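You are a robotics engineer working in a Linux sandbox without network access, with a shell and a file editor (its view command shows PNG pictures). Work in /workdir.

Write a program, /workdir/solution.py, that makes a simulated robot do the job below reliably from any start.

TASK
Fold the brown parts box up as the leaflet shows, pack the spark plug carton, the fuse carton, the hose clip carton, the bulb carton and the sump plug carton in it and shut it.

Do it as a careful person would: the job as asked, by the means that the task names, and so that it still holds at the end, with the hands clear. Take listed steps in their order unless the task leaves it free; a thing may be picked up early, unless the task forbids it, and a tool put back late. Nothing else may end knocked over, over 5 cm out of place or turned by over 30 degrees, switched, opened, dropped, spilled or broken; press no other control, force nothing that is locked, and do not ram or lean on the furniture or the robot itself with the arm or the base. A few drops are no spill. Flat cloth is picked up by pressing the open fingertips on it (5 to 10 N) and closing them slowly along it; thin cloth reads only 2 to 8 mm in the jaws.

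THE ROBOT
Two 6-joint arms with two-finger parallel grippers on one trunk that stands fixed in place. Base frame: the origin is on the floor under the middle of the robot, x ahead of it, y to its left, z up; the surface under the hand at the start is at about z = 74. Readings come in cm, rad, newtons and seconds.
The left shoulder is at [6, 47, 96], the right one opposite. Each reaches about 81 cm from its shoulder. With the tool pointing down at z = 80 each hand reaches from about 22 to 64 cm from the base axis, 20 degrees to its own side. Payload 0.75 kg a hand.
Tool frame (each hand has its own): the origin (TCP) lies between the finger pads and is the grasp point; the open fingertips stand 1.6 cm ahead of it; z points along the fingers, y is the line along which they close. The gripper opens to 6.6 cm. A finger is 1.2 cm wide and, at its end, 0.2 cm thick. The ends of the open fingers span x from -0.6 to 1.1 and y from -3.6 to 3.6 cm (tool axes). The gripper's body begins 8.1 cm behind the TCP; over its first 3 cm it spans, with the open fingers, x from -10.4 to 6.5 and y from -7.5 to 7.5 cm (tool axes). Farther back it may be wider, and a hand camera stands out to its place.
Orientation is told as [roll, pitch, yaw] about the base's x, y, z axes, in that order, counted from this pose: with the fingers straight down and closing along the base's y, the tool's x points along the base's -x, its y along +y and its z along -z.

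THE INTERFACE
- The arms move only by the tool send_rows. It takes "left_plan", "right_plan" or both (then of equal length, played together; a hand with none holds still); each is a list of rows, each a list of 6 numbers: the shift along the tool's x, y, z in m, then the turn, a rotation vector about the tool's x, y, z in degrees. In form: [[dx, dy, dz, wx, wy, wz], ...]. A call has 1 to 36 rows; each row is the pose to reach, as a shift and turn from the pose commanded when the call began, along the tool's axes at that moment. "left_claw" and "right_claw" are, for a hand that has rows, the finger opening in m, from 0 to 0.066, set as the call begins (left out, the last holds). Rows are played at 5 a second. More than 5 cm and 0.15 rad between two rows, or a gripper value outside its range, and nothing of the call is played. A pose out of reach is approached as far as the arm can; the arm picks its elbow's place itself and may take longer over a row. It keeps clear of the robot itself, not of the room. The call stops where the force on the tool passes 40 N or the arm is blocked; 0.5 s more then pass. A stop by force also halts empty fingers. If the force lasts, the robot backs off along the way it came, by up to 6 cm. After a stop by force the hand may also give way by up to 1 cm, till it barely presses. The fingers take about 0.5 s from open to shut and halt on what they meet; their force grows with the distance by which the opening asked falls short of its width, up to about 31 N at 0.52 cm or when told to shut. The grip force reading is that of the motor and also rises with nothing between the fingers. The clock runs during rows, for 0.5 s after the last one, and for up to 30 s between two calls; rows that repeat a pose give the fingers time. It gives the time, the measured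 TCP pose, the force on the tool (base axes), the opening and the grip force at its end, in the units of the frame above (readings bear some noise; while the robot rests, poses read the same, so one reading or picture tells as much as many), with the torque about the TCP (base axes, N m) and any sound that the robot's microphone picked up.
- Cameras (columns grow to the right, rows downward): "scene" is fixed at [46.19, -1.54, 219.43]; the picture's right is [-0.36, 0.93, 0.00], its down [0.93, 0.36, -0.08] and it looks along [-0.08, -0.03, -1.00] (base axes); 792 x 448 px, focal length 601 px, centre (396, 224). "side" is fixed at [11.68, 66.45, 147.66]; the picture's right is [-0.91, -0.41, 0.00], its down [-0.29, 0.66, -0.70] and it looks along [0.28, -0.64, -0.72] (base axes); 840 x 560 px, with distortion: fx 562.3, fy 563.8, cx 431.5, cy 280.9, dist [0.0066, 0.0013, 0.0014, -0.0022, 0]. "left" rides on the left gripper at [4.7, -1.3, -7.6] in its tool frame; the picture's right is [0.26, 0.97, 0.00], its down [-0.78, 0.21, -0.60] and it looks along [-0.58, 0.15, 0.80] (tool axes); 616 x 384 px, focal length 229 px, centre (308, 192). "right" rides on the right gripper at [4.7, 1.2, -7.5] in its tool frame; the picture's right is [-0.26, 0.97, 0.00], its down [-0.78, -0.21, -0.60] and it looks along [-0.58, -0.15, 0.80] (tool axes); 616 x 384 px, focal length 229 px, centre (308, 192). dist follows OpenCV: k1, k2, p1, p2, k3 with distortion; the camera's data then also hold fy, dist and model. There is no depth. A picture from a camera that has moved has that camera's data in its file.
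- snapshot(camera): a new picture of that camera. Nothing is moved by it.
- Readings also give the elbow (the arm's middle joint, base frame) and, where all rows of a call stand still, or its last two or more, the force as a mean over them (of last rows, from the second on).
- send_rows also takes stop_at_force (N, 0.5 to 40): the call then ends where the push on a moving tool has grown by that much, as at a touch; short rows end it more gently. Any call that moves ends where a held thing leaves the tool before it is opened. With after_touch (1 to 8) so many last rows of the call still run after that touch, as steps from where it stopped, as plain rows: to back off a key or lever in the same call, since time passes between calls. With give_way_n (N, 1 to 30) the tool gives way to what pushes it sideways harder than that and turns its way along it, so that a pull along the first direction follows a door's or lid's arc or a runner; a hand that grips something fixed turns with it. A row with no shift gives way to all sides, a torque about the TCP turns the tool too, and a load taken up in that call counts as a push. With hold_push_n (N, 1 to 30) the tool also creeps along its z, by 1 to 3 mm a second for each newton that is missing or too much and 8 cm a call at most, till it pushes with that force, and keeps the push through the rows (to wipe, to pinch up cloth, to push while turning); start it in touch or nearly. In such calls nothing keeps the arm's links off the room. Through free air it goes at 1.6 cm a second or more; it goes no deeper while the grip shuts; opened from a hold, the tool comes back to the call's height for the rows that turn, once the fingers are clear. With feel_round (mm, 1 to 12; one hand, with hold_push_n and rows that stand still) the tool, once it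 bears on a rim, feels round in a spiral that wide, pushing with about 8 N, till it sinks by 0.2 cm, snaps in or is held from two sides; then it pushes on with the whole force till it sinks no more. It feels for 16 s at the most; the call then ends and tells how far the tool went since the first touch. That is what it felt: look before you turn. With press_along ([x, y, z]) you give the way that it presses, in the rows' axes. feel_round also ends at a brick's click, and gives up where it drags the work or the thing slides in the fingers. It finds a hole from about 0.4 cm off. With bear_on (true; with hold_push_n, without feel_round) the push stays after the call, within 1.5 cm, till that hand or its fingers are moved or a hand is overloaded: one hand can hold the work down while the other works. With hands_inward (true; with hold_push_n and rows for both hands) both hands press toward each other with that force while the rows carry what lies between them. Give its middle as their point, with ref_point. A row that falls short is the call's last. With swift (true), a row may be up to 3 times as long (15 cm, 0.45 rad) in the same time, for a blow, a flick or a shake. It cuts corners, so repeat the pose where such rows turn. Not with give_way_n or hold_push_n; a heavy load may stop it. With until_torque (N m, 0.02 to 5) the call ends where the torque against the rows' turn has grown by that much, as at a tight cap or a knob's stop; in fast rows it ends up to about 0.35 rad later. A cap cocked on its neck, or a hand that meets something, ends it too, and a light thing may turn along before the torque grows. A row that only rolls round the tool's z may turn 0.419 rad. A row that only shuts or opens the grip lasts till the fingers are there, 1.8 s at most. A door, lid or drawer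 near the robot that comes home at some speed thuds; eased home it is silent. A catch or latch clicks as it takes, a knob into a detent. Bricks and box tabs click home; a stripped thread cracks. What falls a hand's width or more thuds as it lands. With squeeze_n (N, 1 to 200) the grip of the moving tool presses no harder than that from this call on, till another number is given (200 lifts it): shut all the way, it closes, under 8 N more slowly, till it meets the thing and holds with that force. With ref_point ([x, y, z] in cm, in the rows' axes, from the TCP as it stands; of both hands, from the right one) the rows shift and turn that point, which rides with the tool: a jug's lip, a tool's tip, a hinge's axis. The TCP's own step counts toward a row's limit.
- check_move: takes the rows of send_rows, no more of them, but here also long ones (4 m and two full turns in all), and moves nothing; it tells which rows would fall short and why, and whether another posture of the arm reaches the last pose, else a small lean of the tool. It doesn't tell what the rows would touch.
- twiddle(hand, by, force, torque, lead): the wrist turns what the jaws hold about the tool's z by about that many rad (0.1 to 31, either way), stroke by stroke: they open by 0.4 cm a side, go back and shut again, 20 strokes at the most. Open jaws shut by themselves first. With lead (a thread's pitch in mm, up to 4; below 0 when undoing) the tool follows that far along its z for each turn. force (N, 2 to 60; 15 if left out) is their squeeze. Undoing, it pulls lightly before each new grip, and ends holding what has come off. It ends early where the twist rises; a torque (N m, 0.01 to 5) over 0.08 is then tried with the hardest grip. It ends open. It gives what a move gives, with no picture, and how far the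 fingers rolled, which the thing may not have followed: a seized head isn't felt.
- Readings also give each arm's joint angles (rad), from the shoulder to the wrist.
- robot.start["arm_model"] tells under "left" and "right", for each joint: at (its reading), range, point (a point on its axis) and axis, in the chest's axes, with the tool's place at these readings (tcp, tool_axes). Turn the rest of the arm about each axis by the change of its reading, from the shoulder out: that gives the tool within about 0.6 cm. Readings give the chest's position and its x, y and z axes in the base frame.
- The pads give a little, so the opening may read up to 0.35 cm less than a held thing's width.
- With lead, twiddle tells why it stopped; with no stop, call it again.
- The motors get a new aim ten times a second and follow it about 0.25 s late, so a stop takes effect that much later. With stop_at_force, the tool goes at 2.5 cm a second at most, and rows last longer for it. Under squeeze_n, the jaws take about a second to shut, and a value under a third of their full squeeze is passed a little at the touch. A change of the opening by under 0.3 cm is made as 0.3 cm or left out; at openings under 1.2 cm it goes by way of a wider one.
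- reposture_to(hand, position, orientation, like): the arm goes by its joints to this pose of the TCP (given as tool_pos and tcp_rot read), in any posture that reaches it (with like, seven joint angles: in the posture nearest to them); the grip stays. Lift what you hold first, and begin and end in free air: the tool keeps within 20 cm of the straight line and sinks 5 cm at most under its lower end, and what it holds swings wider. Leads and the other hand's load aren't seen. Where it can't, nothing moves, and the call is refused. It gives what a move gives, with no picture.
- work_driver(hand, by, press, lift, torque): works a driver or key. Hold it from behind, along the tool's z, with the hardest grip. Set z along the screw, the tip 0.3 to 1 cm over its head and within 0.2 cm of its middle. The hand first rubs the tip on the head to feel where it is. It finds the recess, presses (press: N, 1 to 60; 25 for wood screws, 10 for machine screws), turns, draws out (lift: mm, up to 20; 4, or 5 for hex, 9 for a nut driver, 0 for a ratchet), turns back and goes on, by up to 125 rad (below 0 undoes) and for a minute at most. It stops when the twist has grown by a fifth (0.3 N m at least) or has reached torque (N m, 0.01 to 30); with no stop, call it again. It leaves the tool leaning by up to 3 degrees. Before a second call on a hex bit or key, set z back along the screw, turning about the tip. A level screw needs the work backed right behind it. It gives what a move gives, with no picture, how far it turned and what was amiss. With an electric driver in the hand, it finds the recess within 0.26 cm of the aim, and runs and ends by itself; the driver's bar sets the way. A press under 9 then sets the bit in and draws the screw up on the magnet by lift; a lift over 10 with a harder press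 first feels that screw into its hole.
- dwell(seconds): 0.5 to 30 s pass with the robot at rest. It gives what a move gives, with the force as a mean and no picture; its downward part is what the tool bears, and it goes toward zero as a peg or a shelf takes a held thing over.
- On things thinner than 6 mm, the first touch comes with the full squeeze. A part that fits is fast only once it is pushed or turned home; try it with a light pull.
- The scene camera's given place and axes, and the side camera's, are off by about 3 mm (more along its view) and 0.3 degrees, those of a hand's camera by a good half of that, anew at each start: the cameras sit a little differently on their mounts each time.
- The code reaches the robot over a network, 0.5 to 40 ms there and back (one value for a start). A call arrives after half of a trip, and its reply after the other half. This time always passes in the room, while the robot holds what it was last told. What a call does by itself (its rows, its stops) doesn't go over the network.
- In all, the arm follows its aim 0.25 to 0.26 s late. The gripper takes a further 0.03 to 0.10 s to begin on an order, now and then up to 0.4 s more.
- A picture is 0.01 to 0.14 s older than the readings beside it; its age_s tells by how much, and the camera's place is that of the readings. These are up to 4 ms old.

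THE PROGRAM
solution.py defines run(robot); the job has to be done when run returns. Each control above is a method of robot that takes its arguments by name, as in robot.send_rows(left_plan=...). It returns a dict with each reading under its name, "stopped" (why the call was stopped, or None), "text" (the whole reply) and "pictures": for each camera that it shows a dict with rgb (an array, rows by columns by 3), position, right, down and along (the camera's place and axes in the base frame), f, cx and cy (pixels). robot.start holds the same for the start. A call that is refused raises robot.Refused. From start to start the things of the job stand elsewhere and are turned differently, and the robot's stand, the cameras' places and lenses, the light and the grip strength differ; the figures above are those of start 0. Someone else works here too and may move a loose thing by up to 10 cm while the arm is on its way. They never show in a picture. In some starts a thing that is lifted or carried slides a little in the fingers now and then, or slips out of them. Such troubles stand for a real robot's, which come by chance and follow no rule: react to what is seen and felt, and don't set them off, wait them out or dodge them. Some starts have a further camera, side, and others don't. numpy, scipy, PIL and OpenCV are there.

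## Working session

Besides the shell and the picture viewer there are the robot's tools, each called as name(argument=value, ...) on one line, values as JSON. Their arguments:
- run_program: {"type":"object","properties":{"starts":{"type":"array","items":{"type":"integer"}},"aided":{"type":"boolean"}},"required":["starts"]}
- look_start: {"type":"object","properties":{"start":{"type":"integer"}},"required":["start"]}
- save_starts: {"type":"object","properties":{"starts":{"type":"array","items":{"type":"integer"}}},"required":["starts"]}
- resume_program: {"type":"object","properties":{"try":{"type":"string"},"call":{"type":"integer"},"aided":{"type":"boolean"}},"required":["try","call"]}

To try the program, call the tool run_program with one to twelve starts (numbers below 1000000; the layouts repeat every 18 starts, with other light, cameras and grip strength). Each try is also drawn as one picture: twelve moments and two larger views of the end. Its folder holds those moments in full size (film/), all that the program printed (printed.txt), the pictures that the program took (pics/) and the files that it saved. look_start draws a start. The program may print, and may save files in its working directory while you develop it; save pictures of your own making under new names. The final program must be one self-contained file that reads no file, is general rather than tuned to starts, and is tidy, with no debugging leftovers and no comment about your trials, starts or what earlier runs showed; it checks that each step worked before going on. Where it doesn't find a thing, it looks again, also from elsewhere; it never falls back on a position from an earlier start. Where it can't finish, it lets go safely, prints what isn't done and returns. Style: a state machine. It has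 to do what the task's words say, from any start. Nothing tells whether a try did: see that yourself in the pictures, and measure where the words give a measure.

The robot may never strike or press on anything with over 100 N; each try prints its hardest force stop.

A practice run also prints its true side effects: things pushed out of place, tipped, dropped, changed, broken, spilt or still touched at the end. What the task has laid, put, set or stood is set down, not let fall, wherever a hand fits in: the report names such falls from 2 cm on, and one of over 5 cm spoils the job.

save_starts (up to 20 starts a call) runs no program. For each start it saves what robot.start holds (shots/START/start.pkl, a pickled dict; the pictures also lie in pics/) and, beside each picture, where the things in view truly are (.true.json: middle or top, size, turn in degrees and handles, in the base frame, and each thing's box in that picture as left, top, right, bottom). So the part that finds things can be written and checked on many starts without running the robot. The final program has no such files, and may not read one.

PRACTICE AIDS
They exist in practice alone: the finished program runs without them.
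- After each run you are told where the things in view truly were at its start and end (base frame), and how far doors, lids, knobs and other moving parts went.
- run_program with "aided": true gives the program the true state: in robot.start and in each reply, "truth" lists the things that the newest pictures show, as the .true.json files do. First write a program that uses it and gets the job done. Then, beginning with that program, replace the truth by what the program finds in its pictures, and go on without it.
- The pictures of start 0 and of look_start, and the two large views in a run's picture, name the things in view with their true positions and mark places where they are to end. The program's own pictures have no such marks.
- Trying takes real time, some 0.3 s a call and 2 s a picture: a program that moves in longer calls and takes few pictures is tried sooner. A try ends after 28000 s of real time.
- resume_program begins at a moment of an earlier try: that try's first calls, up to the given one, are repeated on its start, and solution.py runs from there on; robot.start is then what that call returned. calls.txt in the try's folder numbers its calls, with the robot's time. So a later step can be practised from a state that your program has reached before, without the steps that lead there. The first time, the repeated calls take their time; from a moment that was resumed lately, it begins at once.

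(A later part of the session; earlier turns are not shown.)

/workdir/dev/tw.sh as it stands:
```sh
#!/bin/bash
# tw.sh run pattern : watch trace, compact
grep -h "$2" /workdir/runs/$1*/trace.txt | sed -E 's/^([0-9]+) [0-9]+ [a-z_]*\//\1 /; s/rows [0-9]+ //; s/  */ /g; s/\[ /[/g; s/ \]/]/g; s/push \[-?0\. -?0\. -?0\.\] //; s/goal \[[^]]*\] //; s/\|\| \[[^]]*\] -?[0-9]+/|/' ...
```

```bash
cd /workdir/dev; for s in 0 2 6; do echo == $s; ./tw.sh 066_start$s "clamp_front\|/base\|/[B-E] " ; done; cat w.py
```

```text
== 0
327 clamp_front l off [0.01 0.46 0.1] F [-0.04 -2. 5.1] push [0. 0. -2.] gap 2.56 | 90.4 97.9 52.3 90.0 90.0 foot -4.17 0.85
331 clamp_front l off [0.01 0.42 0.13] F [-0.02 -1.3 7.2] push [0. 0. -4.] gap 3.58 | 90.3 97.3 54.8 89.8 89.8 foot -4.32 0.78
335 clamp_front l off [-0.04 -0.23 0.2] F [3.32 -4.06 3.7] gap 0.91 | 90.4 70.0 110.0 89.9 89.9 foot -6.78 0.51
339 clamp_front l off [0. 0.02 0.16] F [0.49 -0.71 3.7] gap 0.82 | 90.0 69.9 110.2 89.6 89.6 foot -6.79 0.51
343 base r off [-0.3 -0.29 0.02] F [-0.81 -0.58 0.9] gap 0.0 | 90.0 69.9 110.2 89.6 89.6 foot -6.79 0.51
347 base r off [-0.09 0.18 -0.42] F [3.05 2.44 0.8] gap 0.0 | 90.0 69.9 110.2 89.6 89.6 foot -6.79 0.51
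351 base r off [0.51 -0.45 0.09] F [3.62 6.03 2.3] push [0. -2. 0.] gap 0.0 | 90.0 69.9 110.2 89.6 89.6 foot -6.79 0.51
355 base r off [0.62 -0.47 -0.16] F [3.06 8.44 14.8] push [0. -3. -11.] gap 0.0 | 90.0 69.9 110.2 89.6 89.6 foot -6.79 0.51
359 base l off [-0.25 -0.3 0.12] F [-0.7 -0.19 -1.] gap 2.22 | 89.7 75.4 103.9 89.6 89.6 foot -6.70 0.46
363 base l off [0.01 0.07 -0.11] F [-1.35 2.43 -0.3] gap 2.22 | 89.7 75.8 103.5 89.6 89.6 foot -6.70 0.45
367 base l off [0.05 -0.03 -0.21] F [1.18 -1.32 1.6] gap 0.0 | 89.7 75.9 103.4 89.6 89.6 foot -6.70 0.45
371 base l off [0.13 0.04 0.15] F [3.28 -6.46 11.6] push [0. 0. -5.] gap 0.0 | 90.5 81.8 98.5 90.1 90.1 foot -6.77 0.37
375 base l off [0.14 0.11 0.21] F [3.92 -4.18 19.7] push [0. 0. -14.] gap 0.0 | 90.5 88.4 92.1 90.0 90.0 foot -6.78 0.29
379 base l off [0.09 0.17 0.11] F [1.17 -1.82 30.5] push [0. 0. -25.59] gap 0.0 | 90.5 93.9 86.6 90.0 90.0 foot -6.79 0.23
383 base l off [0.13 0.15 0.09] F [2.08 -0.84 32.7] push [0. 0. -29.13] gap 0.0 | 90.4 93.9 86.6 90.0 90.0 foot -6.79 0.23
387 base l off [0.13 0.15 0.09] F [1.54 -3.03 35.1] push [0. 0. -30.9] gap 0.0 | 90.5 93.9 86.6 90.0 90.0 foot -6.79 0.23
== 2
272 clamp_front l off [0.1 0.37 0.04] F [1.65 -2.14 3.1] push [0. 0. -2.] gap 2.64 | 88.6 96.7 52.7 89.5 89.5 foot -4.13 1.00
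276 clamp_front l off [0.15 0.39 0.11] F [0.25 -2.31 7.4] push [0. 0. -4.] gap 3.57 | 88.7 96.5 56.4 89.5 89.5 foot -4.40 0.84
280 clamp_front l off [0.12 -0.22 0.2] F [2.14 -2.85 2.4] gap 0.9 | 90.4 70.1 110.0 89.9 89.9 foot -6.79 0.51
284 clamp_front l off [0.12 -0.04 0.17] F [1.94 -2.45 5.6] gap 0.81 | 90.0 69.9 110.2 89.6 89.6 foot -6.79 0.51
288 base r off [0.02 -0.08 -0.16] F [1.6 4.16 1.8] gap 0.0 | 90.0 69.9 110.2 89.6 89.6 foot -6.79 0.51
292 base r off [0.11 0.1 -0.29] F [2.87 2.94 1.3] gap 0.0 | 90.0 69.8 110.3 89.6 89.6 foot -6.79 0.51
296 base r off [0.43 -0.29 0.] F [3.2 4.53 2.3] push [0. -2. 0.] gap 0.0 | 90.0 70.0 110.2 89.6 89.6 foot -6.80 0.51
300 base r off [0.55 -0.43 -0.14] F [0.03 5.5 12.3] push [0. -3. -11.] gap 0.0 | 90.0 70.0 110.1 89.6 89.6 foot -6.79 0.51
304 base l off [-0.16 -0.1 0.16] F [-0.58 0.71 0.] gap 2.22 | 89.9 72.1 108.0 89.6 89.6 foot -6.78 0.49
308 base l off [0.12 0.07 -0.15] F [-0.96 1.82 -0.8] gap 2.22 | 89.9 72.5 107.6 89.6 89.6 foot -6.78 0.49
312 base l off [0.08 0.07 -0.21] F [1.46 -1.83 0.8] gap 0.0 | 89.9 73.2 107.0 89.6 89.6 foot -6.79 0.48
316 base l off [0.35 0.13 0.04] F [4.32 -3.6 9.4] push [0. 0. -5.] gap 0.0 | 90.5 76.6 103.7 90.0 90.0 foot -6.78 0.43
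320 base l off [0.38 0.15 0.15] F [3.79 -4.69 20.7] push [0. 0. -14.] gap 0.0 | 90.5 79.4 101.0 90.0 90.0 foot -6.79 0.40
324 base l off [0.37 0.14 0.13] F [4.23 -3. 31.5] push [0. 0. -24.75] gap 0.0 | 90.4 79.9 100.5 90.0 90.0 foot -6.78 0.39
328 base l off [0.32 0.15 0.13] F [2.97 -1.27 32.3] push [0. 0. -27.21] gap 0.0 | 90.4 80.6 99.8 89.9 89.9 foot -6.78 0.39
332 base l off [0.34 0.14 0.12] F [3.36 -1.98 35.5] push [0. 0. -29.24] gap 0.0 | 90.4 81.2 99.2 89.9 89.9 foot -6.78 0.38
336 B r off [0.75 -0.34 -0.52] F [-4.24 -1.5 0.3] push [0. -3. 0.] gap 0.0 | 89.9 94.6 85.9 89.6 89.6 foot -6.79 0.23
340 B r off [0.82 -0.42 -0.44] F [-4.1 4.29 0.6] push [0. -6. 0.] gap 0.0 | 89.9 94.6 85.9 89.6 89.6 foot -6.79 0.23
344 B r off [0.87 -0.51 -0.42] F [-3.72 7.99 -3.5] push [-0. -9. 0.] gap 0.0 | 90.0 94.6 85.9 89.6 89.6 foot -6.79 0.23
== 6
325 clamp_front l off [0.31 0.52 0.11] F [1.2 -0.08 5.] push [0. 0. -2.] gap 2.65 | 89.4 97.6 51.6 89.6 89.6 foot -4.11 0.95
329 clamp_front l off [0.13 0.46 0.18] F [0.83 -1.68 8.4] push [0. 0. -4.] gap 3.57 | 89.2 96.9 55.9 89.6 89.6 foot -4.39 0.81
333 clamp_front l off [0.11 0.2 0.26] F [0.28 1.01 2.1] gap 1.72 | 90.4 71.9 99.0 90.0 90.0 foot -5.95 0.55
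337 clamp_front l off [0.08 0.23 0.27] F [-0.83 1.58 -0.3] gap 2.24 | 88.9 78.9 89.3 89.6 89.5 foot -5.70 0.55
341 clamp_front l off [0.07 -0.09 0.3] F [1.55 -2.37 3.2] gap 0.94 | 90.4 69.7 110.4 90.0 90.0 foot -6.79 0.51
345 clamp_front l off [0.12 0.05 0.25] F [-0.53 1.59 3.5] gap 0.83 | 90.0 69.9 110.2 89.6 89.6 foot -6.79 0.51
349 base r off [-0.24 -0.16 -0.06] F [0.11 -0.4 1.] gap 0.0 | 90.0 70.0 110.1 89.6 89.6 foot -6.79 0.51
353 base r off [0.04 0.12 -0.34] F [2.34 3.25 1.4] gap 0.0 | 90.0 70.0 110.0 89.6 89.6 foot -6.78 0.51
357 base r off [0.7 -0.32 -0.15] F [2.69 5.65 2.] push [0. -2. 0.] gap 0.0 | 90.0 70.4 109.7 89.6 89.6 foot -6.79 0.51
361 base r off [0.77 -0.41 -0.16] F [1.21 4.92 13.1] push [0. -3. -11.] gap 0.0 | 90.0 70.5 109.6 89.6 89.6 foot -6.79 0.51
365 base l off [-0.09 -0.2 0.29] F [-0.81 0.58 0.3] gap 2.24 | 89.9 71.7 108.5 89.6 89.6 foot -6.79 0.49
369 base l off [0.18 -0.13 -0.33] F [-1.54 2.17 -0.6] gap 2.24 | 89.9 72.1 108.1 89.6 89.6 foot -6.79 0.49
373 base l off [0.25 -0.03 -0.2] F [1.03 -1.78 1.2] gap 0.0 | 89.9 72.6 107.5 89.6 89.6 foot -6.78 0.48
377 base l off [0.18 0.09 0.22] F [8.17 -8.65 15.] push [0. 0. -5.] gap 0.0 | 90.5 77.2 103.2 90.0 90.0 foot -6.79 0.43
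381 base l off [0.22 0.14 0.33] F [8.39 -10.04 25.4] push [0. 0. -14.] gap 0.0 | 90.5 79.4 101.0 90.0 90.0 foot -6.79 0.40
385 base l off [0.19 0.16 0.36] F [7.52 -6.26 29.1] push [0. 0. -19.14] gap 0.0 | 90.5 79.5 100.9 90.0 90.0 foot -6.79 0.40
389 base l off [0.17 0.14 0.25] F [5.62 -6.39 33.3] push [0. 0. -22.58] gap 0.0 | 90.5 80.2 100.2 90.0 90.0 foot -6.78 0.39
393 B r off [0.99 -0.39 -0.41] F [-3.08 -0.96 0.2] push [0. -3. 0.] gap 0.0 | 90.5 93.5 87.0 90.0 90.0 foot -6.79 0.23
397 B r off [0.95 -0.39 -0.3] F [-3.97 3.83 -3.7] push [0. -6. 0.] gap 0.0 | 90.5 93.9 86.6 90.0 90.0 foot -6.79 0.23
401 B r off [1.18 -0.46 -0.3] F [-3.68 9.43 -3.5] push [-0. -9. 0.] gap 0.0 | 90.5 93.9 86.6 90.0 90.0 foot -6.79 0.23
# w.py run cam n,n,n [x0,y0,x1,y1] [width]
from devjob import *
name='watch.pkl' if glob.glob(f'/workdir/runs/{sys.argv[1]}*/watch.pkl') and not os.environ.get('LOG') else 'log.pkl'
L=[l for l in loadlog(sys.argv[1],name) if l['cam'] in sys.argv[2].split(',')]
ns=[int(x) for x in sys.argv[3].split(',')]; L=[min(L,key=lambda l:abs(l['n']-n)) for n in ns]
W=int(sys.argv[5]) if len(sys.argv)>5 else 640; ims=[]
for l in L:
    im=l['pic']['rgb'][:,:,::-1]
    if len(sys.argv)>4 and sys.argv[4]!='-': x0,y0,x1,y1=map(int,sys.argv[4].split(',')); im=im[y0:y1,x0:x1]
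    H=ims[0].shape[0] if ims else W*im.shape[0]//im.shape[1]
    im=cv2.resize(im,(W,H),interpolation=cv2.INTER_CUBIC); im=(255*(im/255.)**.7).astype(np.uint8)
    cv2.putText(im,f"{l['n']} {l['tag'][-20:]}",(4,16),0,.55,(0,255,255),2); ims.append(im)
k=min(len(ims),1920//W)
while len(ims)%k: ims.append(ims[0]*0)
cv2.imwrite('/workdir/dev/v.png',np.vstack([np.hstack(ims[i:i+k]) for i in range(0,len(ims),k)]))
```

```bash
cd /workdir/dev; for r in 054_start7 056 057 059; do echo == $r; ./tw.sh $r "roll_front\|clamp\|latch\|^[0-9]* [0-9]*  [lr] " | tail -n 16 | cut -c1-150; done; for s in 7 0; do ./tw.sh 066_start$s "roll_front l\|roll_front r" | cut -c1-150; done
```

```text
== 054_start7
237 roll_front r off [0.12 -0.08 -0.04] F [1.63 -1.16 1.4] push [0. 0. -3.] gap 4.94
238 roll_front r off [0.1 0.08 0.17] F [1.61 -0.26 2.] push [0. 0. -3.] gap 4.38
239 roll_front r off [0.06 0.13 0.33] F [-0.48 -0.81 2.5] push [0. 0. -3.] gap 3.78
240 roll_front l off [-0.36 0.03 0.06] F [0.25 -1.89 25.4] push [0. 0. -27.] gap 0.0
240 roll_front r off [0.06 0.11 0.25] F [0.7 -0.18 2.4] push [0. 0. -3.] gap 3.82
241 roll_front r off [0. 0.09 0.25] F [1.81 -0.56 2.7] push [0. 0. -3.] gap 3.82
242 roll_front r off [0.03 0.13 0.35] F [-0.5 0.19 4.1] gap 2.88
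243 roll_front l off [-0.32 -0.02 0.05] F [-0.04 -2.3 26.5] push [0. 0. -27.] gap 0.0
243 roll_front r off [-0.06 0.1 0.29] F [1.13 -1.27 6.6] gap 2.88
244 roll_front r off [-0.07 0.13 0.42] F [0.07 -2.7 5.3] gap 1.92
245 roll_front l off [-0.27 0.01 -0.11] F [-0.26 -1.51 25.3] push [0. 0. -27.] gap 0.0
245 roll_front r off [-0.08 0.17 0.39] F [4.2 -4. 6.9] gap 1.9
246 roll_front r off [-0.06 0.29 0.48] F [2.87 -2.83 7.4] gap 1.62
247 roll_front r off [-0.01 0.46 0.67] F [3.88 -3.31 7.9] gap 1.56
248 latch_front r off [-0.11 0.53 0.86] F [1.08 0.93 5.] gap 1.96
249 latch_front r off [-0.11 0.48 0.83] F [-1.03 1.18 4.] gap 1.92
== 056
237 433 roll_front r off [-0.04 0.01 -0.06] F [2. -0.15 1.2] gap 5.4 | 35 45 5 89 90 89 89
240 437 roll_front r off [0.28 0.09 -0.22] F [1.37 -2.87 2.5] push [0. 1.5 -2.] gap 5.4 | 87 57 6 89 90 89 89
243 439 roll_front r off [0.19 -0.02 -0.04] F [1.52 -0.96 1.1] push [0. 0. -3.] gap 4.94 | 88 68 8 89 90 90 90
246 440 roll_front r off [0. -0.14 0.06] F [1.27 -2.87 1.8] push [0. 0. -3.] gap 4.4 | 90 78 10 89 90 90 90
249 442 roll_front r off [0.09 0.04 0.26] F [1.85 -1.86 4.8] push [0. 0. -3.] gap 3.76 | 90 89 11 89 90 90 90
252 443 roll_front r off [-0.01 0.24 0.41] F [-1.39 -0.23 3.] gap 2.9 | 90 95 23 90 90 90 90
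255 444 roll_front l off [-0.32 0.08 -0.] F [1.5 0.04 26.6] push [0. 0. -27.] gap 0.0 | 90 97 27 90 90 90 90
255 444 roll_front r off [-0.03 0.09 0.33] F [1.84 -1.56 6.3] gap 2.84 | 90 97 27 90 90 90 90
258 446 roll_front r off [-0.04 0.2 0.48] F [0. -0.1 3.1] gap 2.08 | 89 96 50 90 90 90 90
261 447 roll_front l off [-0.28 0.03 -0.02] F [0.78 -3.38 22.3] push [0. 0. -27.] gap 0.0 | 88 96 49 90 90 90 90
261 447 roll_front r off [-0.08 0.22 0.47] F [3.28 -3.32 8.6] gap 2.12 | 88 96 49 90 90 90 90
264 449 roll_front r off [-0.1 0.27 0.46] F [2.53 -1.34 5.5] gap 1.6 | 89 97 63 90 90 90 90
267 450 roll_front r off [-0.15 0.42 0.65] F [3.15 -2.12 9.5] gap 1.58 | 89 97 63 90 90 90 90
270 453 latch_front r off [-0.21 0.49 1.13] F [2.73 -1.03 8.7] gap 1.86 | 89 97 63 90 90 90 90
273 454 latch_front r off [-0.21 0.49 1.13] F [1.84 -1.56 8.] gap 1.84 | 89 96 64 90 90 90 90
== 057
240 442 roll_front r off [0.12 0.22 0.34] F [1.84 -1.46 1.6] push [0. 0. -3.] gap 3.6
241 444 roll_front r off [0.03 0.3 0.53] F [5.02 -4.78 9.3] gap 2.86
242 446 roll_front r off [-0.12 0.3 0.61] F [3.9 -4.01 8.4] gap 2.1
243 447 roll_front r off [-0.08 0.31 0.57] F [3.58 -3.21 8.6] gap 1.62
244 448 roll_front r off [-0.07 0.53 0.83] F [3.96 -2.5 9.3] gap 1.56
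247 450 latch r off [0.08 0.48 1.] F [4.36 -2.49 7.6] gap 1.56 | 90 98 60 90 90 90 90
250 451 latch l off [-0.5 -0.05 0.08] F [1.57 1.24 1.5] gap 0.0 | 90 97 60 90 90 90 90
253 454 latch l off [-0.03 0.07 -0.12] F [3.33 3.08 1.2] gap 0.0 | 90 97 60 90 90 90 90
256 456 latch l off [-0.91 0.49 0.31] F [3.82 11.5 4.1] push [0. -2. 0.] gap 0.0 | 90 97 61 90 90 90 90
259 457 latch l off [-1. 0.63 -0.04] F [0.97 9.63 19.6] push [-0. -3. -16.] gap 0.0 | 90 97 62 90 90 90 90
262 458 latch r off [-0.14 0.02 0.05] F [1.54 -1.76 1.2] gap 3.84 | 89 96 64 90 90 90 90
265 460 latch r off [-0.22 -0.03 0.22] F [0.18 -3.2 3.5] gap 3.82 | 89 96 64 90 90 90 90
268 462 latch r off [-0.24 0.11 0.33] F [-0.4 -0.21 3.] gap 1.66 | 90 71 101 90 90 90 90
271 464 latch r off [-0.25 -0.26 0.35] F [0.84 -1.68 1.8] gap 0.9 | 90 70 110 90 90 90 90
274 465 latch l off [1.3 -1.01 0.31] F [-1.65 -2.04 -1.2] push [0. -2. 0.] gap 0.0 | 90 70 110 90 90 90 90
277 466 latch l off [0.75 -0.57 0.12] F [4.39 8.91 1.7] push [-0. -3. 0.] gap 0.0 | 90 71 109 90 90 90 90
== 059
251 454 clamp_front r off [0.15 -0.11 0.23] F [4.59 -3.49 4.2] gap 0.92 | 90 70 110 90 90 90 90
253 455 clamp_front r off [0.06 0.15 0.33] F [3.22 -0.62 4.2] gap 0.84 | 90 70 110 90 90 90 90
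255 457 latch_front l off [-0.58 0.06 0.05] F [1.45 2.04 2.2] gap 0.0 | 90 70 110 90 90 90 90
257 459 latch_front l off [-0.07 0.02 -0.11] F [2.02 3.45 2.1] gap 1.2 | 90 70 110 90 90 90 90
259 461 latch_front l off [0.28 -0.31 0.32] F [2.28 4.86 1.9] push [0. -2. 0.] gap 1.18 | 90 70 110 90 90 90 90
261 462 latch_front l off [0.41 -0.32 0.06] F [1.17 5.53 13.4] push [-0. -3. -12.] gap 1.1 | 90 71 109 90 90 90 90
263 464 latch_front r off [-0.36 -0.23 0.25] F [-0.62 0.89 -1.2] gap 2.24 | 90 76 103 90 90 90 90
265 465 latch_front r off [-0.14 0.14 0.05] F [-1.55 1.96 -1.9] gap 2.24 | 90 76 103 90 90 90 90
267 468 latch_front r off [-0.03 -0.14 -0.25] F [0.94 -1.48 1.3] gap 0.0 | 90 77 102 90 90 90 90
269 470 latch_front r off [0.16 -0.03 0.04] F [3.89 -3.81 7.4] push [0. 0. -5.] gap 0.0 | 90 81 98 90 90 90 90
271 471 latch_front r off [0.17 0.03 0.02] F [1.52 -0.96 16.1] push [0. 0. -13.6] gap 0.0 | 90 89 90 90 90 90 90
273 473 latch_front r off [0.21 0.05 -0.04] F [0.42 -0.79 30.8] push [0. 0. -27.84] gap 0.0 | 90 94 85 90 90 90 90
275 474 latch_front r off [0.17 0.04 -0.06] F [0.5 0.01 33.3] push [0. 0. -30.39] gap 0.0 | 90 94 85 90 90 90 90
277 475 latch_front l off [0.43 -0.42 -0.04] F [1.11 -0.27 0.2] gap 1.1 | 90 94 85 90 90 90 90
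279 477 latch_front l off [0.64 -0.48 -0.44] F [-4.56 -10.01 -6.7] gap 1.16 | 90 95 84 90 90 90 90
281 478 latch_front l off [0.92 -1.3 -4.02] F [1.07 1.13 -0.5] gap 1.14 | 90 95 84 90 90 90 90
249 roll_front r off [0.11 0.01 -0.13] F [0.63 -1.08 1.1] gap 5.4 | 37.5 9.2 41.8 89.4 89.4 foot -12.23 9.04
253 roll_front r off [0.28 0.01 -0.21] F [1.72 -4.25 2.8] push [-0. 1.5 -2.] gap 5.4 | 90.5 13.9 52.9 90.1 90.1 foot -2.44 8.10
257 roll_front r off [0.19 -0.17 -0.12] F [2.67 -2.43 2.1] push [0. 0. -3.] gap 4.94 | 90.5 18.6 66.9 90.0 90.0 foot -1.99 6.45
261 roll_front r off [0.04 0.08 0.18] F [1.74 -1.55 3.2] push [0. 0. -3.] gap 4.36 | 90.5 21.4 75.8 90.1 90.1 foot -2.00 5.39
265 roll_front r off [0.04 0.18 0.35] F [0.71 -0.28 3.8] push [0. 0. -3.] gap 3.5 | 90.5 21.6 91.2 90.0 90.0 foot -2.37 4.03
269 roll_front l off [-0.13 -0.08 0.07] F [0.87 1.02 30.3] push [0. 0. -27.] gap 0.0 | 90.5 21.3 91.3 90.0 90.0 foot -2.37 4.05
269 roll_front r off [-0.02 0.18 0.36] F [0.42 -0.79 2.6] push [0. 0. -3.] gap 3.5 | 90.5 21.3 91.3 90.0 90.0 foot -2.37 4.05
273 roll_front r off [-0.1 0.1 0.36] F [1.34 -1.36 2.2] gap 2.86 | 89.4 15.9 113.0 89.6 89.7 foot -3.24 2.90
277 roll_front l off [-0.11 -0.05 0.06] F [-0.96 -1.43 24.6] push [0. 0. -27.] gap 0.0 | 90.4 17.3 113.7 90.0 90.0 foot -3.30 2.68
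277 roll_front r off [-0.09 0.26 0.3] F [2.08 -2.74 5.6] gap 2.84 | 90.4 17.3 113.7 90.0 90.0 foot -3.30 2.68
281 roll_front r off [-0.08 0.26 0.31] F [1.87 -2.65 6.] gap 2.84 | 90.4 17.3 113.7 90.0 90.0 foot -3.30 2.68
285 roll_front r off [-0.15 0.23 0.29] F [0.35 -1.99 5.2] gap 2.12 | 90.1 17.5 129.7 89.7 89.7 foot -4.41 1.75
289 roll_front l off [-0.12 -0.09 0.08] F [-0.48 -0.91 26.3] push [0. 0. -27.] gap 0.0 | 89.5 17.4 131.6 89.6 89.7 foot -4.57 1.69
289 roll_front r off [-0.15 0.14 0.22] F [0.12 -0.7 3.9] gap 2.06 | 89.5 17.4 131.6 89.6 89.7 foot -4.57 1.69
293 roll_front r off [-0.18 0.17 0.24] F [1.85 -1.65 5.] gap 2.04 | 89.5 17.4 131.6 89.6 89.7 foot -4.57 1.69
287 roll_front l off [0.11 0.04 -0.06] F [0.51 0.69 2.3] gap 5.39 | 33.5 45.1 7.0 89.3 89.3 foot -12.37 8.90
291 roll_front l off [0.25 0.11 -0.06] F [2.36 -2.35 1.3] push [-0. 1.5 -2.] gap 5.39 | 87.0 56.9 8.1 89.4 89.4 foot -2.58 8.27
295 roll_front l off [0.24 -0.08 -0.03] F [0.57 -1.61 1.3] push [0. 0. -3.] gap 4.91 | 89.6 66.9 9.7 89.6 89.6 foot -1.81 6.95
299 roll_front l off [0.24 0.1 0.16] F [0.38 -1.31 2.9] push [0. 0. -3.] gap 4.35 | 90.4 76.6 11.6 90.0 90.0 foot -1.55 5.73
303 roll_front l off [0.15 0.11 0.32] F [-0.21 -0.6 2.6] push [0. 0. -3.] gap 3.55 | 90.5 89.9 13.1 90.0 90.0 foot -1.67 4.24
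307 roll_front l off [0.13 0.17 0.36] F [2.53 -3.55 2.1] push [0. 0. -3.] gap 3.62 | 90.5 88.1 13.1 90.0 90.0 foot -1.63 4.42
307 roll_front r off [-0.25 -0.04 -0.08] F [0.13 1.4 32.] push [0. 0. -27.] gap 0.0 | 90.5 88.1 13.1 90.0 90.0 foot -1.63 4.42
311 roll_front l off [0.06 0.1 0.55] F [1.97 -1.34 4.9] gap 2.69 | 90.5 98.4 23.2 90.0 90.0 foot -2.32 2.60
315 roll_front l off [0.04 0.15 0.49] F [5.66 -7.41 13.9] gap 2.66 | 90.5 98.6 23.7 90.0 90.0 foot -2.36 2.54
315 roll_front r off [-0.21 -0.08 -0.14] F [0.82 1.08 33.5] push [0. 0. -27.] gap 0.0 | 90.5 98.6 23.7 90.0 90.0 foot -2.36 2.54
319 roll_front l off [0.04 0.14 0.49] F [6.84 -8.63 13.6] gap 2.66 | 90.5 98.6 23.7 90.0 90.0 foot -2.36 2.54
323 roll_front l off [-0.02 0.24 0.46] F [5.79 -5.91 11.2] gap 2.14 | 90.5 98.0 46.1 90.0 90.0 foot -3.71 1.14
```

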